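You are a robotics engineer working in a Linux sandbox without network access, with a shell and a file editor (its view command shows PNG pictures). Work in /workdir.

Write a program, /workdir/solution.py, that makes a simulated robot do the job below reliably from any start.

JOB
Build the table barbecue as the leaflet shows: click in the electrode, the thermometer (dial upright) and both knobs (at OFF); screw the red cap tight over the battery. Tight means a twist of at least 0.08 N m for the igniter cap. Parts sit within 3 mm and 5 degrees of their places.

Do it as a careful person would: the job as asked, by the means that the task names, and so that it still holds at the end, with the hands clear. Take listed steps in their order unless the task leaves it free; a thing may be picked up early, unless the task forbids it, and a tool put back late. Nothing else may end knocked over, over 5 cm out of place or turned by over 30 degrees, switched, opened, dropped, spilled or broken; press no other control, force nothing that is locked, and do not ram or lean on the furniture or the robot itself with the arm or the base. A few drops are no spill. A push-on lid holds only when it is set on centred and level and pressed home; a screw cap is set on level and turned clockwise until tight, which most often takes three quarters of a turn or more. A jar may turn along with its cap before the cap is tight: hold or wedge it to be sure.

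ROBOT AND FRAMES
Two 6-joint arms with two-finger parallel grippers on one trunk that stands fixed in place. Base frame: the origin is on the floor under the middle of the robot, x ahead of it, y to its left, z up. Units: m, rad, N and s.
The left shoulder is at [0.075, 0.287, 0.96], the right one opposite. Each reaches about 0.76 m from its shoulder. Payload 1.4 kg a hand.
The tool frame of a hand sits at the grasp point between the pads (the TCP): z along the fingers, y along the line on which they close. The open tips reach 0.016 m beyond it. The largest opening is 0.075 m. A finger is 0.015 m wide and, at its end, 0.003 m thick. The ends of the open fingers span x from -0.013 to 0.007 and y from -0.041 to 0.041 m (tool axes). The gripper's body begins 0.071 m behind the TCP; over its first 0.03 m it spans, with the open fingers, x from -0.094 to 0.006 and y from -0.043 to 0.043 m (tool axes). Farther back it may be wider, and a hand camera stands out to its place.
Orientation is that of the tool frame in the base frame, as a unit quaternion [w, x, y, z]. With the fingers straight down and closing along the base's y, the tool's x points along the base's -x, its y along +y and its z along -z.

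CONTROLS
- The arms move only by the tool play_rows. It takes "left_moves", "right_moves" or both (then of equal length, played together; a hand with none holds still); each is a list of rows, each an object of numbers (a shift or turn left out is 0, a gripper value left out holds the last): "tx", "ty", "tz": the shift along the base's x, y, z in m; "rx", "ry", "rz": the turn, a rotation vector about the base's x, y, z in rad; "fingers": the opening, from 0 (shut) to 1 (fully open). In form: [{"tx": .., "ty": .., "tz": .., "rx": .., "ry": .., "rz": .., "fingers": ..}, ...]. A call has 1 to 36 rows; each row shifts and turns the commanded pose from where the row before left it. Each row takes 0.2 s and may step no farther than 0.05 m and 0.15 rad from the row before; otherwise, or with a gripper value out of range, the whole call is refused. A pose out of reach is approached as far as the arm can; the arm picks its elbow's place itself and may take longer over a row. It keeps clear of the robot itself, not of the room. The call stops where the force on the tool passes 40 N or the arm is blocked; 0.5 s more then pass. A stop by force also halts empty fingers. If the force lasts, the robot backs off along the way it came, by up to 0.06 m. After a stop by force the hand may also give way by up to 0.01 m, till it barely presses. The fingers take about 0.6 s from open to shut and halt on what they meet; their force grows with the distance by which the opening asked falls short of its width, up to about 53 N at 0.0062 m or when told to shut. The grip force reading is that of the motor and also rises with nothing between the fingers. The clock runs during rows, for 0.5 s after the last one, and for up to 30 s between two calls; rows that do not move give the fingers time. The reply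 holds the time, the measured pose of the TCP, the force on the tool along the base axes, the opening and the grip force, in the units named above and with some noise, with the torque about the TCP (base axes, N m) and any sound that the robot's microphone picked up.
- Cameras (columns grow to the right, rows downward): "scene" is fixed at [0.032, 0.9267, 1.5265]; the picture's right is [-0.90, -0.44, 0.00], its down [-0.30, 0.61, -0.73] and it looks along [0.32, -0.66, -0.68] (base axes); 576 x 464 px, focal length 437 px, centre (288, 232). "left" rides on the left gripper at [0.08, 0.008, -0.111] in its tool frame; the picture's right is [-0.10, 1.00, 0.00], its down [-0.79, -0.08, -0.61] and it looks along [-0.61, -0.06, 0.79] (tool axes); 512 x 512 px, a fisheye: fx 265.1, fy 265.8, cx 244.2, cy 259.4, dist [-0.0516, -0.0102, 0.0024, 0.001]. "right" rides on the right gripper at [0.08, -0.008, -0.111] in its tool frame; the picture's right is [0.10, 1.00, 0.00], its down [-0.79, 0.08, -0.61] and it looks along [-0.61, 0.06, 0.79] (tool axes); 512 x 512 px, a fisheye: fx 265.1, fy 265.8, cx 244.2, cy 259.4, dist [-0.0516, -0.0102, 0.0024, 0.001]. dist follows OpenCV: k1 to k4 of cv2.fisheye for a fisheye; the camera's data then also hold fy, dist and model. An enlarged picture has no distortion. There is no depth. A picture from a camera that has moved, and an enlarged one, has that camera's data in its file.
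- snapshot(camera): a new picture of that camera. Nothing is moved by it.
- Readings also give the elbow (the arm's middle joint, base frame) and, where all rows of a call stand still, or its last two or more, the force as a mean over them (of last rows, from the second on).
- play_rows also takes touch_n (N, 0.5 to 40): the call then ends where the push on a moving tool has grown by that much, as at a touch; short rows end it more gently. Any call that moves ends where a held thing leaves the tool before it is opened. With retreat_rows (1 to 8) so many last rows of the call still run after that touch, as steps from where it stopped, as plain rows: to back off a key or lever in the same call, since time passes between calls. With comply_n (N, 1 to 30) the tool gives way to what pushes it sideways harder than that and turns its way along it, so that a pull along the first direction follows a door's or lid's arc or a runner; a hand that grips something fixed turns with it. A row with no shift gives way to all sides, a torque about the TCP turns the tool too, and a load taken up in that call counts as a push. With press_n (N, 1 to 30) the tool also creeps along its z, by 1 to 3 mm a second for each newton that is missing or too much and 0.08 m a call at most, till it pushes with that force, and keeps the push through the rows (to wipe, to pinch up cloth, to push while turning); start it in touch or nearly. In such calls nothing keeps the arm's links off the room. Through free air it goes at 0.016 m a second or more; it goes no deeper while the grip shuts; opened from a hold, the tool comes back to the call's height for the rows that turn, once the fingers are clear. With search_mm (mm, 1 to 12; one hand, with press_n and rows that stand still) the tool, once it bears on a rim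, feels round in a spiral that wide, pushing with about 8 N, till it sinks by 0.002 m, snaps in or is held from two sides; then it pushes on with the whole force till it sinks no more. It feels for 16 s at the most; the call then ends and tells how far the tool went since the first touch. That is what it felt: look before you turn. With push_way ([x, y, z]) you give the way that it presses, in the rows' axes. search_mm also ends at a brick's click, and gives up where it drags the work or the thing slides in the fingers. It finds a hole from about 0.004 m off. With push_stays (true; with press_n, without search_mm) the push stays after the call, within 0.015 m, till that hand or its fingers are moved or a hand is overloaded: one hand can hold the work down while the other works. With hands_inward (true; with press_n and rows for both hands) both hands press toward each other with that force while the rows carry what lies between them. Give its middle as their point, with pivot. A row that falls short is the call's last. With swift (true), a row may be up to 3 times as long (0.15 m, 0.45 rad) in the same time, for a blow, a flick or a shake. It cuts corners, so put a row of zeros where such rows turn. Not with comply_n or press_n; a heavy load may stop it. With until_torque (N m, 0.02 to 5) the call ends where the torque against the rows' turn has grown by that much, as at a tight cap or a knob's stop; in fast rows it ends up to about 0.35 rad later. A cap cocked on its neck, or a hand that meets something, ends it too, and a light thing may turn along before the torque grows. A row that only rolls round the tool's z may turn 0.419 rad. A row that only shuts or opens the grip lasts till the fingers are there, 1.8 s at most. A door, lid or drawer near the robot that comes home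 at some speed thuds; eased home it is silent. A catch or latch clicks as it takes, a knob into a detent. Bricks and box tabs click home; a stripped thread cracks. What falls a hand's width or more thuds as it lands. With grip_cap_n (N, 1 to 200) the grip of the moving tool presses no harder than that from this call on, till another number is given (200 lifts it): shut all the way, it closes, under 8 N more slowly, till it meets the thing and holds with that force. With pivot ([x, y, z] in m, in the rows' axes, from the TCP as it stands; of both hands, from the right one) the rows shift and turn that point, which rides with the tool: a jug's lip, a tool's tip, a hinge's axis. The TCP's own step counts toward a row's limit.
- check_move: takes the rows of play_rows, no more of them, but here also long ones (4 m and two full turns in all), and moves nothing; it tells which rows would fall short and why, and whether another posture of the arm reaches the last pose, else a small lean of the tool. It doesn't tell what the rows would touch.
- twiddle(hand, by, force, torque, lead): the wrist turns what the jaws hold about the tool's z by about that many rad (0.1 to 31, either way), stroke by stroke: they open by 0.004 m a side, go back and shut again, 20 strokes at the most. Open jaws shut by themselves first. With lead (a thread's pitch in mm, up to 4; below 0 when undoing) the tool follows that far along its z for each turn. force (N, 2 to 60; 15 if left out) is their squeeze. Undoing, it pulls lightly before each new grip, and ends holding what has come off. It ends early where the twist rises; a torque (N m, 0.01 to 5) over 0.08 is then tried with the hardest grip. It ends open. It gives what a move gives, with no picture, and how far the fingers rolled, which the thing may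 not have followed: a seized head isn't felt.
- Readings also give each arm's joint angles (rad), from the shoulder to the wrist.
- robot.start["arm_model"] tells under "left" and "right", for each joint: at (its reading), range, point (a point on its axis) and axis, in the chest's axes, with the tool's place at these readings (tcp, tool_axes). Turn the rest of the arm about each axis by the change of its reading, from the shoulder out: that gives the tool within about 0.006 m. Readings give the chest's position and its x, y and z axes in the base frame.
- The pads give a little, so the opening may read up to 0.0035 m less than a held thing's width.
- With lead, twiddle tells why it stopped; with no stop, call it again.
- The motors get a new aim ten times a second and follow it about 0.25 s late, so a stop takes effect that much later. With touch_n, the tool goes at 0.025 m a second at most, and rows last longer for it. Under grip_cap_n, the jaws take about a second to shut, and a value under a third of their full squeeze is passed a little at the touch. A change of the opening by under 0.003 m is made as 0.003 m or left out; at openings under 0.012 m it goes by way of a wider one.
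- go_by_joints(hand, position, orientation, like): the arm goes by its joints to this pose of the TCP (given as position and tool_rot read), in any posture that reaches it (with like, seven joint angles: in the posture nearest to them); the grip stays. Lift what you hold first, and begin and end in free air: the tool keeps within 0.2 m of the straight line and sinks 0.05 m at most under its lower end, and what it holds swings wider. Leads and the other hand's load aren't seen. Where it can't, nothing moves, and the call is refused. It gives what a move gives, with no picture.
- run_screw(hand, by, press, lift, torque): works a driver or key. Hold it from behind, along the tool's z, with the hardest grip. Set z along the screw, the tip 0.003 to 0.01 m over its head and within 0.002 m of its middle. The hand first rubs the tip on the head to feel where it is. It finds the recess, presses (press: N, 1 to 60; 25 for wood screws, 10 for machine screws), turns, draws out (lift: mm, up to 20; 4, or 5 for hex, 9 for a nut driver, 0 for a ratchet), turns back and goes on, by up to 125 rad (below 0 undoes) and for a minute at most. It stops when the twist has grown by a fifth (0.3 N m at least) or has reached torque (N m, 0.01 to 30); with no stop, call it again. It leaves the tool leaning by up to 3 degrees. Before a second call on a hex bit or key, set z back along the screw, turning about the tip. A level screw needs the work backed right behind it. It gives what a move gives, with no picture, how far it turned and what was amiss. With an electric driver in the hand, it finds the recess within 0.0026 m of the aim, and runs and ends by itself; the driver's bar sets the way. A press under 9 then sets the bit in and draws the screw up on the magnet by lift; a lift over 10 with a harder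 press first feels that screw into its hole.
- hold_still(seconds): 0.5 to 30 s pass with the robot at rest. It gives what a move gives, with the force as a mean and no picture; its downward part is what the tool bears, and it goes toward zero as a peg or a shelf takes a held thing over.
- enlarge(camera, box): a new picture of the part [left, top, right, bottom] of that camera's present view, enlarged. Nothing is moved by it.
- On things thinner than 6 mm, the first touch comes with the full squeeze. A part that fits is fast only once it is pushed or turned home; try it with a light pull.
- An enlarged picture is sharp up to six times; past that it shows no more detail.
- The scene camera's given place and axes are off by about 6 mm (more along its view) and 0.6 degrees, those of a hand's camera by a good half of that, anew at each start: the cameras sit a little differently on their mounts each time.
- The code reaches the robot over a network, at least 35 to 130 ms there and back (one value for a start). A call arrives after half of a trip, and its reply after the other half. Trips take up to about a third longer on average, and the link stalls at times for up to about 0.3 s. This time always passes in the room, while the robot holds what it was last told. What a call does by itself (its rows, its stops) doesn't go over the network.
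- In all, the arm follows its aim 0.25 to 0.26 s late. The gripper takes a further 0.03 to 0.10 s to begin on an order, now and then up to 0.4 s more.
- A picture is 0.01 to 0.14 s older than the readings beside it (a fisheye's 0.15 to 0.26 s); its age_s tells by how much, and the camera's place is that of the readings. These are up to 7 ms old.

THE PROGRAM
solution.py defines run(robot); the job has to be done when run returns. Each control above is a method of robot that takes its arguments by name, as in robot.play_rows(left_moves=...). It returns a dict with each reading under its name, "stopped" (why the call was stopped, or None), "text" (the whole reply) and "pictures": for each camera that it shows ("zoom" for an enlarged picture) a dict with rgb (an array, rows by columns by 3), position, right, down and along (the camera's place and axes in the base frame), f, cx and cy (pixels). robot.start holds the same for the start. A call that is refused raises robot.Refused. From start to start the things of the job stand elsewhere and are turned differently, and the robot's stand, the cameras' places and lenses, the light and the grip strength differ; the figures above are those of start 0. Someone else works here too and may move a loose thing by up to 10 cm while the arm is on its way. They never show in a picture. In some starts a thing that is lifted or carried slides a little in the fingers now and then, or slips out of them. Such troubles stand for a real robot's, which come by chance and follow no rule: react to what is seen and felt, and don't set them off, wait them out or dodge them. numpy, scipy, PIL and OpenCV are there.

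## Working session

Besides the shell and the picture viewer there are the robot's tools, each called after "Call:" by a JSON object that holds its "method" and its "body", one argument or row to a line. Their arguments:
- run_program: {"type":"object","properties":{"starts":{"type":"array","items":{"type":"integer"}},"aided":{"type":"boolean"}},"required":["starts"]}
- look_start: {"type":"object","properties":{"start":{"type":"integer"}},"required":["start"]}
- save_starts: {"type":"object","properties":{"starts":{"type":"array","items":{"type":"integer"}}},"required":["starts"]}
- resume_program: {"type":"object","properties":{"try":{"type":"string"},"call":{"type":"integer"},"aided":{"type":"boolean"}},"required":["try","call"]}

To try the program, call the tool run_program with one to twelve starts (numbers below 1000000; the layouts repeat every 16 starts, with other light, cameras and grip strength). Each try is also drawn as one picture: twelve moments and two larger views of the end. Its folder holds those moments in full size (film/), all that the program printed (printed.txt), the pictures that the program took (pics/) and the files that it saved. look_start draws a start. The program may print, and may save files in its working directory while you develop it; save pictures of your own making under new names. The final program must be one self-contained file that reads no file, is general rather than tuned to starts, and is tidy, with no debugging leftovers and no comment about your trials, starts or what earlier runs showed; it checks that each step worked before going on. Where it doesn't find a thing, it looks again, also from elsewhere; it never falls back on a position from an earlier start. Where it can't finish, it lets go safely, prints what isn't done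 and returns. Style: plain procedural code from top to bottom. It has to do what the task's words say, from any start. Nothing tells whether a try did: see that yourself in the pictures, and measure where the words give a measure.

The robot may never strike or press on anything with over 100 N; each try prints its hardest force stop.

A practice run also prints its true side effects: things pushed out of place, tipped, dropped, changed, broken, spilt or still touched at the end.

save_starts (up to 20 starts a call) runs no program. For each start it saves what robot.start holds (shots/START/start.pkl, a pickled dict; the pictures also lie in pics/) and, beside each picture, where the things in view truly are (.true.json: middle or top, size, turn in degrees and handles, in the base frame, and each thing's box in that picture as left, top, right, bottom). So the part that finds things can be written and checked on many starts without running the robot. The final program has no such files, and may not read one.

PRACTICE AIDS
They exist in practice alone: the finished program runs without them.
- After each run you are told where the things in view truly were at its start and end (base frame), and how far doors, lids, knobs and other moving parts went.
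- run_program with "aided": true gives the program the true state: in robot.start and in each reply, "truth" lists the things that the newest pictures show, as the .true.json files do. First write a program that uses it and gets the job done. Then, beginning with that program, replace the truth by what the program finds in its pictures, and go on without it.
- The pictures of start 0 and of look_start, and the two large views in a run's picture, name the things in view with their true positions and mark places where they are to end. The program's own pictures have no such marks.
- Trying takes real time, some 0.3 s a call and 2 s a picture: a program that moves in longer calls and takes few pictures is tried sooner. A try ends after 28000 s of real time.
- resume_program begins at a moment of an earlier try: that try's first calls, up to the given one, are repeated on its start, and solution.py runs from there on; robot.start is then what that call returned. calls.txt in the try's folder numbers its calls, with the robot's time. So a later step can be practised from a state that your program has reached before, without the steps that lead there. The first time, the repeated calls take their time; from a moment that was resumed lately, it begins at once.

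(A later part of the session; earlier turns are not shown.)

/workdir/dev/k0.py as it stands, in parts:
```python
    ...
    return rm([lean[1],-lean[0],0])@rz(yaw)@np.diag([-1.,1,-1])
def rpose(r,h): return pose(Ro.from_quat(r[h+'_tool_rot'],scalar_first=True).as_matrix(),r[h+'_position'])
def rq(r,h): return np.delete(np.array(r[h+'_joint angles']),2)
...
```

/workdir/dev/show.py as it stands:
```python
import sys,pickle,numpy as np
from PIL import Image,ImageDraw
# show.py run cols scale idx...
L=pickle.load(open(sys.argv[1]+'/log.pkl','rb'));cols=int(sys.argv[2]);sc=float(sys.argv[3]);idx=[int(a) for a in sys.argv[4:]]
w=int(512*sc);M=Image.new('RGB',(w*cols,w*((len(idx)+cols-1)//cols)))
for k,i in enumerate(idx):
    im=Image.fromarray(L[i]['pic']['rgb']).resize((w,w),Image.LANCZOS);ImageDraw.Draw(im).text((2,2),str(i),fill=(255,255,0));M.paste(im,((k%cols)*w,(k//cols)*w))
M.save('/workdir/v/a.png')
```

Call:
{"method": "run_program", "body": {
  "starts": [12,14],
  "aided": true
}}

```text
start 12: the program ran to its end; ended at 173 s after 139 calls; force stops 0; side effects: none; picture: runs/008_start12/film.png
truly, at the start (base frame, m): barbecue firebox middle [0.416, 0.261, 0.799], turned -95.0 degrees; foil grease cup middle [0.326, 0.051, 0.751], turned -98.0 degrees; burner tube middle [0.535, -0.154, 0.751], turned -97.0 degrees; burner tube middle [0.482, -0.213, 0.751], turned 86.0 degrees; flame tent middle [0.47, 0.067, 0.751], turned -86.0 degrees; flame tent middle [0.497, -0.021, 0.751], turned -88.0 degrees; flame tent middle [0.49, -0.089, 0.751], turned -90.0 degrees; half grate middle [0.286, 0.632, 0.747], turned -91.0 degrees; half grate middle [0.303, 0.483, 0.747], turned -90.0 degrees; igniter battery middle [0.689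, -0.152, 0.765], turned 146.0 degrees; barbecue hood middle [0.495, 0.563, 0.793], turned -90.0 degrees; spark electrode middle [0.353, -0.019, 0.746], turned -79.0 degrees; burner knob middle [0.283, -0.062, 0.752], turned -57.0 degrees; burner knob middle [0.246, -0.144, 0.752], turned -138.0 degrees; igniter cap middle [0.253, 0.156, 0.752], turned 85.0 degrees; hood thermometer middle [0.338, -0.217, 0.758], turned -65.0 degrees
truly, at the end (base frame, m): barbecue firebox middle [0.416, 0.261, 0.799], turned -95.0 degrees; foil grease cup middle [0.326, 0.051, 0.751], turned -98.0 degrees; burner tube middle [0.535, -0.154, 0.751], turned -97.0 degrees; burner tube middle [0.482, -0.213, 0.751], turned 86.0 degrees; flame tent middle [0.47, 0.067, 0.751], turned -86.0 degrees; flame tent middle [0.497, -0.021, 0.751], turned -88.0 degrees; flame tent middle [0.49, -0.089, 0.751], turned -90.0 degrees; half grate middle [0.286, 0.632, 0.747], turned -91.0 degrees; half grate middle [0.303, 0.483, 0.747], turned -90.0 degrees; igniter battery middle [0.689, -0.152, 0.765], turned 146.0 degrees; barbecue hood middle [0.495, 0.563, 0.793], turned -90.0 degrees; spark electrode middle [0.353, -0.019, 0.746], turned -79.0 degrees; burner knob middle [0.283, -0.062, 0.752], turned -57.0 degrees; burner knob middle [0.246, -0.144, 0.752], turned -138.0 degrees; igniter cap middle [0.253, 0.156, 0.752], turned 85.0 degrees; hood thermometer middle [0.338, -0.217, 0.758], turned -65.0 degrees
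6
r 6 [ 0.26 -0.01  0.25];r 8 [ 0.28 -0.14  0.22];r 10 [ 0.12 -0.24  0.23];r 12 [ 0.08 -0.22  0.3 ];r 14 [ 0.21 -0.17  0.27];r 16 [ 0.23 -0.14  0.34];r 18 [ 0.22 -0.24  0.24];r 20 [ 0.2  -0.21  0.32];r 22 [ 0.19 -0.25  0.26];r 24 [ 0.33 -0.1   0.2 ];l 26 [-0.09 -0.16  0.38];l 28 [-0.04 -0.08  0.4 ];l 30 [ 0.11 -0.14  0.35];l 32 [-0.04 -0.18  0.33];l 34 [ 0.04 -0.09  0.33];l 36 [ 0.02 -0.25  0.35];l 38 [-0.24 -0.15  0.24];l 40 [ 0.12 -0.11  0.3 ];l 42 [-0.13 -0.32  0.24];l 44 [-0.13 -0.05  0.34];l 46 [ 0.02 -0.2   0.33];l 48 [-0.13 -0.18  0.3 ];l 50 [-0.04 -0.1   0.32];l 52 [-0.03 -0.2   0.34];l 54 [ 0.06 -0.21  0.33];l 56 [-0.01 -0.19  0.31];l 58 [ 0.06 -0.12  0.31];l 60 [-0.06 -0.09  0.4 ];l 62 [-0.11 -0.12  0.32];l 64 [-0.22 -0.21  0.28];l 66 [ 0.12 -0.18  0.34];l 68 [-0.01 -0.24  0.26];

start 14: the program ran to its end; ended at 168 s after 141 calls; force stops 0; side effects: none; picture: runs/008_start14/film.png
truly, at the start (base frame, m): barbecue firebox middle [0.479, 0.257, 0.799], turned -178.0 degrees; foil grease cup middle [0.344, 0.068, 0.751], turned -82.0 degrees; burner tube middle [0.531, -0.15, 0.751], turned -84.0 degrees; burner tube middle [0.554, -0.199, 0.751], turned 91.0 degrees; flame tent middle [0.519, 0.084, 0.751], turned -94.0 degrees; flame tent middle [0.564, 0.001, 0.751], turned -100.0 degrees; flame tent middle [0.565, -0.078, 0.751], turned -89.0 degrees; half grate middle [0.35, 0.635, 0.747], turned -96.0 degrees; half grate middle [0.355, 0.467, 0.747], turned -87.0 degrees; igniter battery middle [0.328, -0.196, 0.765], turned -67.0 degrees; barbecue hood middle [0.549, 0.562, 0.793], turned -88.0 degrees; spark electrode middle [0.455, 0.023, 0.746], turned -8.0 degrees; burner knob middle [0.289, -0.021, 0.752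], turned 12.0 degrees; burner knob middle [0.331, -0.111, 0.752], turned -150.0 degrees; igniter cap middle [0.282, -0.179, 0.752], turned 103.0 degrees; hood thermometer middle [0.411, -0.129, 0.764], turned -84.0 degrees
truly, at the end (base frame, m): barbecue firebox middle [0.479, 0.257, 0.799], turned -178.0 degrees; foil grease cup middle [0.344, 0.068, 0.751], turned -82.0 degrees; burner tube middle [0.531, -0.15, 0.751], turned -84.0 degrees; burner tube middle [0.554, -0.199, 0.751], turned 91.0 degrees; flame tent middle [0.519, 0.084, 0.751], turned -94.0 degrees; flame tent middle [0.564, 0.001, 0.751], turned -100.0 degrees; flame tent middle [0.565, -0.078, 0.751], turned -89.0 degrees; half grate middle [0.35, 0.635, 0.747], turned -96.0 degrees; half grate middle [0.355, 0.467, 0.747], turned -87.0 degrees; igniter battery middle [0.328, -0.196, 0.765], turned -67.0 degrees; barbecue hood middle [0.549, 0.562, 0.793], turned -88.0 degrees; spark electrode middle [0.455, 0.023, 0.746], turned -8.0 degrees; burner knob middle [0.289, -0.021, 0.752], turned 12.0 degrees; burner knob middle [0.331, -0.111, 0.752], turned -150.0 degrees; igniter cap middle [0.282, -0.179, 0.752], turned 103.0 degrees; hood thermometer middle [0.411, -0.129, 0.764], turned -84.0 degrees
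6
r 6 [0.15 0.25 0.22];r 8 [0.26 0.11 0.22];r 10 [0.18 0.15 0.24];r 12 [0.18 0.11 0.32];r 14 [0.25 0.15 0.26];r 16 [0.12 0.23 0.21];r 18 [ 0.23 -0.01  0.24];r 20 [0.33 0.18 0.23];r 22 [0.17 0.09 0.26];r 24 [0.17 0.06 0.27];l 26 [ 0.12 -0.15  0.33];l 28 [0.09 0.04 0.32];l 30 [0.29 0.18 0.27];l 32 [0.2  0.15 0.23];l 34 [0.12 0.02 0.36];l 36 [ 0.23 -0.11  0.32];l 38 [ 0.03 -0.14  0.4 ];l 40 [ 0.35 -0.04  0.25];l 42 [0.12 0.05 0.3 ];l 44 [ 0.05 -0.18  0.28];l 46 [ 0.17 -0.03  0.35];l 48 [ 0.2  -0.02  0.28];l 50 [ 0.17 -0.11  0.3 ];l 52 [0.22 0.01 0.34];l 54 [ 0.26 -0.11  0.29];l 56 [ 0.13 -0.14  0.31];l 58 [0.08 0.15 0.34];l 60 [0.31 0.08 0.3 ];l 62 [0.22 0.03 0.26];l 64 [ 0.2  -0.14  0.31];l 66 [ 0.17 -0.06  0.32];l 68 [ 0.24 -0.17  0.23];
```

```bash
cd /workdir; python3 dev/show.py runs/008_start14 3 1.2 0 2 5 7 19 45
```

```text
(no output)
```

View /workdir/v/a.png

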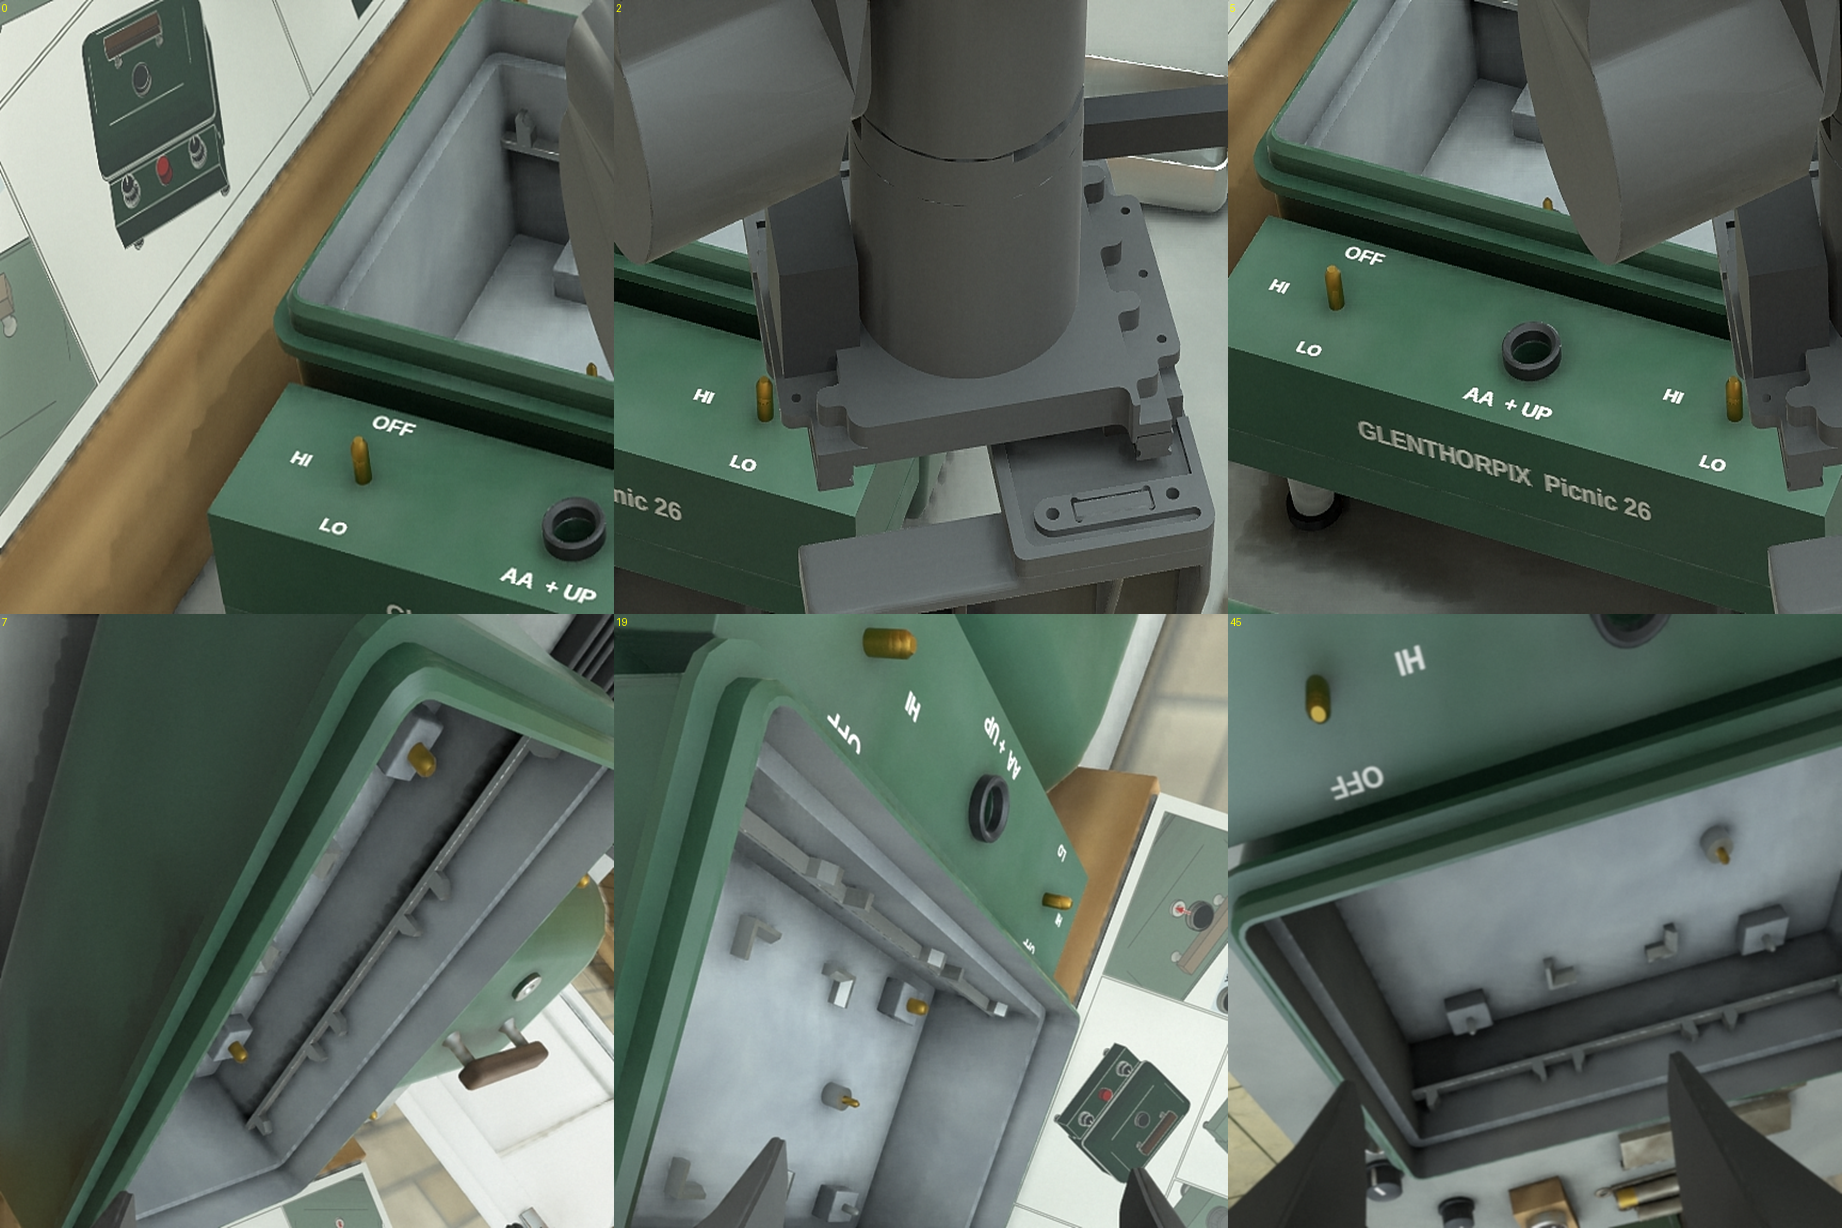

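```bash
mkdir -p /workdir/src; cd /workdir; cat > src/a_base.py <<'E'
"""Builds the table barbecue with two soft arms, guided by the hand cameras."""
import cv2
import numpy as np
from scipy.spatial.transform import Rotation

cv2.setNumThreads(1)
MM = 0.001
DEG = np.pi / 180
UP = np.array([0.0, 0.0, 1.0])

# ---------------------------------------------------------------- poses


def rot_x(a):
    c, s = np.cos(a), np.sin(a)
    return np.array([[1, 0, 0], [0, c, -s], [0, s, c]])


def rot_y(a):
    c, s = np.cos(a), np.sin(a)
    return np.array([[c, 0, s], [0, 1, 0], [-s, 0, c]])


def rot_z(a):
    c, s = np.cos(a), np.sin(a)
    return np.array([[c, -s, 0], [s, c, 0], [0, 0, 1]])


def rot(vector):
    return cv2.Rodrigues(np.asarray(vector, float))[0]


def rotvec(R):
    return Rotation.from_matrix(R).as_rotvec()


def pose(R=np.eye(3), p=(0, 0, 0)):
    T = np.eye(4)
    T[:3, :3] = R
    T[:3, 3] = p
    return T


def shift(x, y, z):
    return pose(p=(x, y, z))


def inverse(T):
    return pose(T[:3, :3].T, -T[:3, :3].T @ T[:3, 3])


def carry(T, points):
    return np.asarray(points) @ T[:3, :3].T + T[:3, 3]


def nudge(T, step):
    """T shifted by step[:3] and turned by step[3:] about its origin, both in the outer axes."""
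    return pose(rot(step[3:]) @ T[:3, :3], T[:3, 3] + step[:3])


def step_to(A, B):
    """The step for which nudge(A, step) is B."""
    return np.r_[B[:3, 3] - A[:3, 3], rotvec(B[:3, :3] @ A[:3, :3].T)]


def skew(v):
    return np.array([[0, -v[2], v[1]], [v[2], 0, -v[0]], [-v[1], v[0], 0]])


def norm(v):
    return np.linalg.norm(v, axis=-1)


def unit(v):
    return v / (norm(v)[..., None] + 1e-12)


def wrap(a):
    return (a + np.pi) % (2 * np.pi) - np.pi


def yaw_of(T):
    return np.arctan2(T[1, 0] - T[0, 1], T[0, 0] + T[1, 1])


E
cat > src/b_mesh.py <<'E'
# ---------------------------------------------------------------- meshes (given in mm)

PAINTS = {"table": (140, 142, 140), "green": (62, 104, 76), "grey": (125, 130, 135), "steel": (135, 133, 128),
          "brass": (150, 115, 35), "black": (35, 36, 38), "iron": (50, 50, 52), "white": (215, 215, 205),
          "red": (165, 45, 42), "blue": (30, 60, 125), "brown": (95, 82, 64), "wood": (110, 78, 60),
          "beech": (185, 140, 85), "hand": (58, 60, 64), "lime": (70, 150, 80)}
PAINT_NUMBER = {name: i for i, name in enumerate(PAINTS)}


def tones(rgb):
    """Lightness and two tints on a log scale, so that steps do not depend on exposure or colour cast."""
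    v = np.log(np.asarray(rgb, np.float32) + 14)
    r, g, b = v[..., 0], v[..., 1], v[..., 2]
    return np.stack([(r + g + b) / 3, 2 * (r - g), 2 * (b - (r + g) / 2)], -1)


PAINT_TONES = tones(list(PAINTS.values()))


def loft(rings, paint, closed=False):
    """Skin over anticlockwise outlines; paint names one colour, or one for each band."""
    rings = np.asarray(rings, float)
    count, k = rings.shape[:2]
    bands = count if closed else count - 1
    paints = [paint] * bands if isinstance(paint, str) else paint
    faces = [(i * k + j, i * k + (j + 1) % k, (i + 1) % count * k + (j + 1) % k, (i + 1) % count * k + j)
             for i in range(bands) for j in range(k)]
    colours = [paints[i] for i in range(bands) for _ in range(k)]
    if not closed:
        for j in range((k - 1) // 2):
            quad = (j, j + 1, k - 2 - j, k - 1 - j)
            faces += [quad[::-1], tuple((count - 1) * k + q for q in quad)]
            colours += [paints[0], paints[-1]]
    return rings.reshape(-1, 3), np.array(faces), [PAINT_NUMBER[c] for c in colours]


def lathe(profile, paint, x=0, y=0, closed=False, sides=24):
    a = np.arange(sides) * 2 * np.pi / sides
    return loft([np.c_[x + r * np.cos(a), y + r * np.sin(a), np.full(sides, z)] for r, z in profile], paint, closed)


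def outline(hx, hy, z, radius=0, x=0, y=0):
    """A rectangle with these half sizes, with round corners if it has a radius."""
    turns = np.linspace(0, np.pi / 2, 5) if radius else [0]
    return [(x + sx * (hx - radius) + radius * np.cos(a + k * np.pi / 2),
             y + sy * (hy - radius) + radius * np.sin(a + k * np.pi / 2), z)
            for k, (sx, sy) in enumerate([(1, 1), (-1, 1), (-1, -1), (1, -1)]) for a in turns]


def block(x, y, hx, hy, z0, z1, paint):
    return loft([outline(hx, hy, z0, 0, x, y), outline(hx, hy, z1, 0, x, y)], paint)


def prism(section, y0, y1, paint):
    """An anticlockwise (x, z) section drawn out along y."""
    return loft([[(x, y, z) for x, z in section] for y in (y1, y0)], paint)


def turned(piece, R, offset=(0, 0, 0)):
    return piece[0] @ R.T + offset, piece[1], piece[2]


def solid(pieces):
    """One mesh in metres, with its edges; an edge is marked where the surface folds or changes colour."""
    starts = np.cumsum([0] + [len(p[0]) for p in pieces])
    points = np.vstack([p[0] for p in pieces]) * MM
    faces = np.vstack([p[1] + s for p, s in zip(pieces, starts)])
    paint = np.concatenate([p[2] for p in pieces])
    corners = points[faces]
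    normals = unit(np.cross(corners[:, 2] - corners[:, 0], corners[:, 3] - corners[:, 1]))
    sides = {}
    for f, quad in enumerate(faces.tolist()):
        for a, b in zip(quad, quad[1:] + quad[:1]):
            if a != b:
                sides.setdefault((min(a, b), max(a, b)), []).append(f)
    edges = np.array([(a, b, f[0], f[-1]) for (a, b), f in sides.items()])
    f, g = edges[:, 2], edges[:, 3]
    marked = ((normals[f] * normals[g]).sum(1) < 0.85) | (paint[f] != paint[g])
    return dict(points=points, faces=faces, paint=paint, normals=normals, edges=edges, marked=marked)


E
cat > src/d_fit.py <<'E'
# ---------------------------------------------------------------- fitting meshes to pictures


def project(lens, X):
    """Pixels of points that are given in the camera's axes."""
    if "dist" not in lens:
        return X[..., :2] / np.maximum(X[..., 2:], 1e-4) * lens["f"] + (lens["cx"], lens["cy"])
    r = np.hypot(X[..., 0], X[..., 1]) + 1e-12
    t = np.arctan2(r, X[..., 2])
    bent = t * np.polyval(list(lens["dist"])[::-1] + [1], t * t)
    return X[..., :2] * (bent / r)[..., None] * (lens["f"], lens["fy"]) + (lens["cx"], lens["cy"])


def rays(lens, pixels):
    """Unit directions, in the camera's axes, of these pixels."""
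    v = (np.asarray(pixels, float) - (lens["cx"], lens["cy"])) / (lens["f"], lens.get("fy", lens["f"]))
    if "dist" not in lens:
        return unit(np.concatenate([v, np.ones_like(v[..., :1])], -1))
    bent = norm(v) + 1e-12
    t = bent
    for _ in range(8):
        t = bent / np.polyval(list(lens["dist"])[::-1] + [1], np.minimum(t * t, 2))
    return np.concatenate([v * (np.sin(t) / bent)[..., None], np.cos(t)[..., None]], -1)


def in_picture(lens, pixels, border=4):
    height, width = lens["rgb"].shape[:2]
    inside = ((pixels > border) & (pixels < (width - border, height - border))).all(-1)
    if "dist" in lens:
        inside &= norm(pixels - (lens["cx"], lens["cy"])) < 1.0 * lens["f"] - border
    return inside


def sample(image, pixels):
    at = (pixels - 0.5).astype(np.float32)
    return cv2.remap(image, at[..., 0], at[..., 1], cv2.INTER_LINEAR, borderMode=cv2.BORDER_REPLICATE)


def first_hits(directions, bodies):
    """Distance, paint, normal and body number of what each ray meets first; bodies are (mesh, pose in the camera)."""
    count = len(directions)
    depth, paint, normal, body = np.full(count, 9.0), np.zeros(count, int), np.zeros((count, 3)), np.full(count, -1)
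    d = directions.astype(np.float32)
    for number, (mesh, T) in enumerate(bodies):
        points = carry(T, mesh["points"])
        middle = (points.max(0) + points.min(0)) / 2
        ratio = norm(points - middle).max() / norm(middle)
        near = np.flatnonzero(d @ unit(middle) > (np.sqrt(1 - ratio ** 2) if ratio < 1 else -1))
        if not len(near):
            continue
        normals = mesh["normals"] @ T[:3, :3].T
        corners = points[mesh["faces"]]
        offset = (normals * corners[:, 0]).sum(1)
        front = np.flatnonzero(offset < 0)
        corners = unit(corners[front])
        centre = unit(corners.sum(1))
        spread = (corners * centre[:, None]).sum(2).min(1)
        ray, face = np.nonzero(d[near] @ centre.T.astype(np.float32) > (spread - 1e-6).astype(np.float32))
        ray = near[ray]
        walls = np.cross(corners, np.roll(corners, -1, 1))
        inside = (np.einsum("ij,ikj->ik", directions[ray], walls[face]) <= 1e-12).all(1)
        ray, face = ray[inside], front[face[inside]]
        far = offset[face] / np.minimum((directions[ray] * normals[face]).sum(1), -1e-9)
        order = np.argsort(-far)
        order = order[far[order] < depth[ray[order]]]
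        ray, face = ray[order], face[order]
        depth[ray], paint[ray], normal[ray], body[ray] = far[order], mesh["paint"][face], normals[face], number
    return depth, paint, normal, body


def edge_points(lens, mesh, T, others, spacing):
    """Points on the visible edges of a mesh at pose T in the camera, with the step in tone expected across them."""
    X = carry(T, mesh["points"])
    facing = ((mesh["normals"] @ T[:3, :3].T) * X[mesh["faces"][:, 0]]).sum(1) < 0
    a, b, f, g = mesh["edges"].T
    edge = np.flatnonzero((facing[f] != facing[g]) | (mesh["marked"] & facing[f]))
    A, B = X[a[edge]], X[b[edge]]
    length = np.r_[0, np.cumsum(norm(unit(A) - unit(B)) * lens["f"])]
    at = np.arange(spacing / 2, length[-1], spacing)
    k = np.searchsorted(length, at) - 1
    share = (at - length[k]) / (length[k + 1] - length[k])
    P = A[k] + share[:, None] * (B[k] - A[k])
    pixel = project(lens, P)
    keep = in_picture(lens, pixel) & (P[:, 2] > 0.01)
    k, share, P, pixel = k[keep], share[keep], P[keep], pixel[keep]
    along = unit(project(lens, P + 1e-4 * unit(B[k] - A[k])) - pixel)
    across = along[:, ::-1] * (-1, 1)
    directions = np.vstack([unit(P), rays(lens, pixel - 1.2 * across), rays(lens, pixel + 1.2 * across)])
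    depth, paint, normal, body = (np.split(v, 3) for v in first_hits(directions, [(mesh, T)] + others))
    far = norm(P)
    seen = depth[0] > far - 0.6 * MM
    for side in (1, 2):
        seen &= (body[side] <= 0) | (depth[side] > far - 3 * MM)
    seen &= (paint[1] != paint[2]) | ((normal[1] * normal[2]).sum(1) < 0.9) | (abs(depth[1] - depth[2]) > 3 * MM)
    step = PAINT_TONES[paint[2]] - PAINT_TONES[paint[1]]
    step[:, 0] = np.sign(step[:, 0]) * np.maximum(abs(step[:, 0]) - 0.45, 0)
    return dict(P=P[seen], pixel=pixel[seen], across=across[seen], step=step[seen], edge=edge[k][seen],
                share=share[seen])


def picture_tones(lens):
    if "tones" not in lens:
        lens["tones"] = tones(cv2.GaussianBlur(lens["rgb"].astype(np.float32), (0, 0), 0.7))
    return lens["tones"]


def nearby_edges(lens, points, reach, most=5):
    """Offsets (px) and strengths (0 to 1) of the picture's best edges across each point."""
    offsets = np.arange(-reach - 1.5, reach + 2)
    across = points["across"][:, None]
    line = points["pixel"][:, None] + offsets[None, :, None] * across
    profile = sum(sample(picture_tones(lens), line + k * across[..., ::-1] * (1, -1)) for k in (-2, 0, 2)) / 3
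    slope = np.diff(profile, axis=1)
    size = norm(points["step"])
    signed = np.maximum((slope * unit(points["step"])[:, None]).sum(2), 0)
    answer = np.where(size[:, None] > 0.3, signed, norm(slope))
    left, mid, right = answer[:, :-2], answer[:, 1:-1], answer[:, 2:]
    peak = (mid > left) & (mid >= right) & in_picture(lens, line[:, 1:-2], 2)
    place = np.arange(-reach, reach + 1) + 0.5 * (right - left) / np.maximum(2 * mid - left - right, 1e-6)
    faint = (0.016 + 0.045 * np.minimum(size, 1))[:, None]
    strength = peak * mid ** 2 / (mid ** 2 + faint ** 2) * (0.6 + 0.4 * mid / (mid.max(1, keepdims=True) + 1e-9))
    best = np.argsort(-strength, 1)[:, :most]
    return np.take_along_axis(place, best, 1), np.take_along_axis(strength, best, 1)


def pixel_motion(lens, points, C, origin):
    """How each point moves across its edge (px) for a step of the body about origin; C is the camera's pose."""
    P = points["P"]
    pull = np.stack([((project(lens, P + 1e-5 * e) - points["pixel"]) * points["across"]).sum(1)
                     for e in np.eye(3)], 1) / 1e-5 @ C[:3, :3].T
    return np.hstack([pull, np.cross(carry(C, P) - origin, pull)])


def coarse_search(J, place, strength, blur):
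    """The shift, in units of the prior, at which most points meet an edge: a narrowing random search."""
    pick = np.random.default_rng(0)
    if len(J) > 260:
        some = pick.choice(len(J), 260, replace=False)
        J, place, strength = J[some], place[some], strength[some]
    span = int(abs(place[strength > 0]).max(initial=1)) + 4
    grid = np.arange(-span, span + 0.5, 0.5)
    mean, root, best = np.zeros(J.shape[1]), np.eye(J.shape[1]), np.zeros(J.shape[1])
    for _ in range(7):
        width = max(blur, 0.2 * np.median(norm(J @ root)))
        table = (strength[..., None] * np.exp(-0.5 * ((grid - place[..., None]) / width) ** 2)).max(1)
        tries = np.vstack([best, mean + pick.standard_normal((500, len(mean))) @ root.T])
        cell = np.clip(np.rint((tries @ J.T + span) * 2), 0, len(grid) - 1).astype(int)
        score = table[np.arange(len(J)), cell].mean(1) - 0.004 * (tries ** 2).sum(1)
        elite = tries[np.argsort(-score)[:30]]
        best, mean = elite[0], elite.mean(0)
        root = np.linalg.cholesky(1.3 * np.cov(elite.T).reshape(len(mean), -1) + 0.08 * root @ root.T)
    return best


def fit(views, mesh, T, spread, others=(), rounds=3, search=True):
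    """Fits a mesh to pictures. views are (lens, camera pose), others (mesh, pose), all in one frame.

    The columns of spread are the steps of T that are as likely as one standard deviation. The result holds the pose,
    the information that the pictures gave about it, the share of edge points that found an edge and their number."""
    start, z = T, np.zeros(spread.shape[1])
    result = dict(T=T, info=np.zeros((6, 6)), pull=np.zeros(6), score=0.0, count=0, z=z)
    for turn in range(rounds):
        wide = search and turn < max(1, rounds - 2)
        J, place, strength = [], [], []
        for lens, C in views:
            back = inverse(C)
            size = norm(np.ptp(mesh["points"], axis=0)) / norm((back @ T)[:3, 3]) * lens["f"]
            points = edge_points(lens, mesh, back @ T, [(m, back @ S) for m, S in others],
                                 np.clip(size / (25 if wide else 50), 2, 9))
            if len(points["P"]) < 6:
                continue
            J.append(pixel_motion(lens, points, C, T[:3, 3]))
            doubt = np.percentile(norm(J[-1] @ spread), 80) * (2.6 if turn == 0 else 1)
            found = nearby_edges(lens, points, int(np.clip(doubt, 5, 60)) if wide else 5)
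            place.append(found[0])
            strength.append(found[1])
        if not J:
            return dict(result, score=0.0, count=0)
        J, place, strength = np.vstack(J), np.vstack(place), np.vstack(strength)
        A = J @ spread
        weight = min(1.0, 120 / len(J)) / 0.7 ** 2
        if wide:
            shrink = 0.4 ** turn
            dz = coarse_search(A * shrink, place, strength, 1.2) * shrink
        else:
            dz = np.zeros_like(z)
        for width in (2.0, 1.5, 1.2, 1.0, 1.0, 1.0):
            miss = place - (A @ dz)[:, None]
            match = strength * np.exp(-0.5 * (miss / width) ** 2)
            best = match.argmax(1)[:, None]
            w, aim = np.take_along_axis(match, best, 1)[:, 0], np.take_along_axis(place, best, 1)[:, 0]
            dz = np.linalg.solve(A.T * w @ A * weight + np.eye(len(z)), A.T @ (w * aim) * weight - z)
        z = z + dz
        T = nudge(start, spread @ z)
        result = dict(T=T, info=J.T * w @ J * weight, pull=J.T @ (w * (aim - A @ dz)) * weight,
                      score=w.mean(), count=len(w), z=z)
    return result


E
cat > dev/models.py <<'E'
# parametric models for measuring (development)
FB=dict(fl=40,wx=118,wy=74,lx=121,ly=77,lz=97,ux=125.5,uy=81,tx=127,ty=82.5,tz=118,ox=129.5,oy=85,cz=115,gz=108,gx=136,gy=91.5,gb=103,bx=128,by=83,b0=34,bx0=122,by0=78,rr=9,
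 px=125,py0=-151.5,py1=-88,pz=96,pb=50,kx=79,ky=-122,kz=114,kr=3,hr=11,hi=8,hz=103,
 sx=79,sy0=-59,sy1=53.5,sz=49,shx=10.6,shy=8.8,fr=3.7,fz=64,qr=2.2,qz=57,ex=-51,ey=-3,ez=49,er=6,ep=58,
 ry=72,rh=3,rz=68,rx=118,rt=2,t0=29,t1=50,t2=108,th=3,tt=76,
 cx=31,cy0=-54,cy1=53,cl=15,ct=2.5,cz2=48)
def firebox(p):
    g=type('o',(),p);r=g.rr
    P=[loft([outline(g.bx0,g.by0,g.b0,r),outline(g.bx,g.by,g.gb,r+2),outline(g.gx,g.gy,g.gb,r+g.gx-g.ox),outline(g.gx,g.gy,g.gz,r+g.gx-g.ox),outline(g.ox,g.oy,g.gz,r),outline(g.ox,g.oy,g.cz,r),
      outline(g.tx,g.ty,g.tz,r+g.tx-g.ox),outline(g.ux,g.uy,g.tz,r+g.ux-g.ox),outline(g.ux,g.uy,g.lz,r+g.ux-g.ox),outline(g.lx,g.ly,g.lz,1),outline(g.wx,g.wy,g.fl,1)],['green']*7+['grey']*3)]
    P.append(block(0,(g.py0+g.py1)/2,g.px,(g.py1-g.py0)/2,g.pb,g.pz,'green'))
    P.append(lathe([(g.hr,g.pz),(g.hr,g.hz),(g.hi,g.hz),(g.hi,g.pz)],'black',0,g.ky,sides=16))
    P.append(lathe([(g.er,g.fl),(g.er,g.ez)],'steel',g.ex,g.ey,sides=16))
    P.append(lathe([(1.6,g.ez),(1.6,g.ep-2),(0.9,g.ep)],'brass',g.ex,g.ey,sides=8))
    for s in (-1,1):
        P.append(lathe([(g.kr,g.pz),(g.kr,g.kz-2.5),(g.kr-1.2,g.kz)],'brass',s*g.kx,g.ky,sides=12))
        for y in (g.sy0,g.sy1): P.append(block(s*g.sx,y,g.shx,g.shy,g.fl,g.sz,'grey'))
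        P.append(lathe([(g.fr,g.sz),(g.fr,g.fz-3),(g.fr-1.2,g.fz)],'brass',s*g.sx,g.sy0,sides=12))
        P.append(lathe([(g.qr,g.sz),(g.qr,g.qz-2.5),(g.qr-1.2,g.qz)],'steel',s*g.sx,g.sy1,sides=8))
        P.append(block(0,s*g.ry,g.rx,g.rh,g.rz-g.rt,g.rz,'steel'))
        for t in (g.t0,g.t1,g.t2):
            for e in (-1,1): P.append(prism([(e*t+x,z) for x,z in [(0,g.tt),(-g.th,g.tt-4),(-g.th,g.rz),(g.th,g.rz),(g.th,g.tt-4)]],s*g.ry-g.rh,s*g.ry+g.rh,'steel'))
        for y,e in ((g.cy0,-1),(g.cy1,1)):
            P.append(block(s*(g.cx-g.cl/2),y-e*g.ct/2,g.cl/2,g.ct/2,g.fl,g.cz2,'steel'))
            P.append(block(s*(g.cx-g.ct/2),y-e*g.cl/2,g.ct/2,g.cl/2,g.fl,g.cz2,'steel'))
    return solid(P)
E
cat > dev/core.py <<'E'
import os
os.environ['OPENBLAS_NUM_THREADS']='1'
import glob,pickle,time,sys,json
for _f in sorted(glob.glob('/workdir/src/[a-y]_*.py')): exec(compile(open(_f).read(),_f,'exec'))
np.set_printoptions(precision=4,suppress=True,linewidth=170)
def cpose(p): return pose(Rotation.from_matrix(np.array([p['right'],p['down'],p['along']]).T).as_matrix(),p['position'])
def draw(lens,bodies,sc=1.5,others=(),col=(255,0,255),crop=None,sp=3):
    im=cv2.resize(lens['rgb'],None,fx=sc,fy=sc,interpolation=cv2.INTER_CUBIC)
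    for i,(m,T) in enumerate(bodies):
        e=edge_points(lens,m,T,[b for j,b in enumerate(bodies) if j!=i]+list(others),sp)
        for u in e['pixel']:
            x,y=(u*sc).astype(int);im[y,x]=col
            if sc>1.4: im[y-1:y+1,x-1:x+1]=col
    return im
def sheet(ims,cols,out='/workdir/v/a.png',labels=None):
    h=max(i.shape[0] for i in ims);w=max(i.shape[1] for i in ims);M=np.zeros((h*((len(ims)+cols-1)//cols),w*cols,3),np.uint8)
    for k,i in enumerate(ims):
        i=np.ascontiguousarray(i)
        if labels: cv2.putText(i,str(labels[k]),(3,14),0,.45,(255,255,0))
        M[k//cols*h:k//cols*h+i.shape[0],k%cols*w:k%cols*w+i.shape[1]]=i
    cv2.imwrite(out,M[...,::-1])
E
cat > dev/t1.py <<'E'
exec(open('/workdir/dev/core.py').read());exec(open('/workdir/dev/models.py').read())
m=firebox(FB);print(len(m['faces']))
L=pickle.load(open('runs/008_start12/log.pkl','rb'))
F=pose(rot_z(-95*DEG),[0.416,0.261,0.74])@shift(0,0.030,0)
ims=[]
for i in (26,34,40,10):
    t=time.time();C=cpose(L[i]['pic']);d=F[:3,3]-C[:3,3]
    S=np.block([[np.eye(3)*0.005,-skew(d)*0.03],[np.zeros((3,3)),np.eye(3)*0.03]])
    r=fit([(L[i]['pic'],C)],m,F,S,rounds=5);print(r['score'],r['count'],r['z'],time.time()-t)
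    r=fit([(L[i]['pic'],C),(L[i+1]['pic'],C)],m,r['T'],S*.1);print(r['score'],r['count'])
    ims.append(draw(L[i+1]['pic'],[(m,inverse(C)@r['T'])],1.5,sp=5))
sheet(ims,2)
E
python3 dev/t1.py
```

```text
710
0.525576884209292 1175 [ 0.1326 -1.3168 -0.787  -0.4743  0.1114  0.4281] 0.13160109519958496
0.47690639854042666 2104
0.5293441757117907 1309 [ 0.8858 -0.3909 -0.5036 -0.3796  0.3124  0.6212] 0.12478923797607422
0.4996171598595505 2310
0.5176700628192524 1116 [ 0.9835  0.4286 -0.8327 -0.4503  0.7243  0.6806] 0.12422490119934082
0.4658149240185873 2051
0.5800010304254055 936 [ 1.8551 -1.6855 -0.0589 -0.6891  2.417  -0.2816] 0.1257319450378418
0.5355469542732828 1873
```

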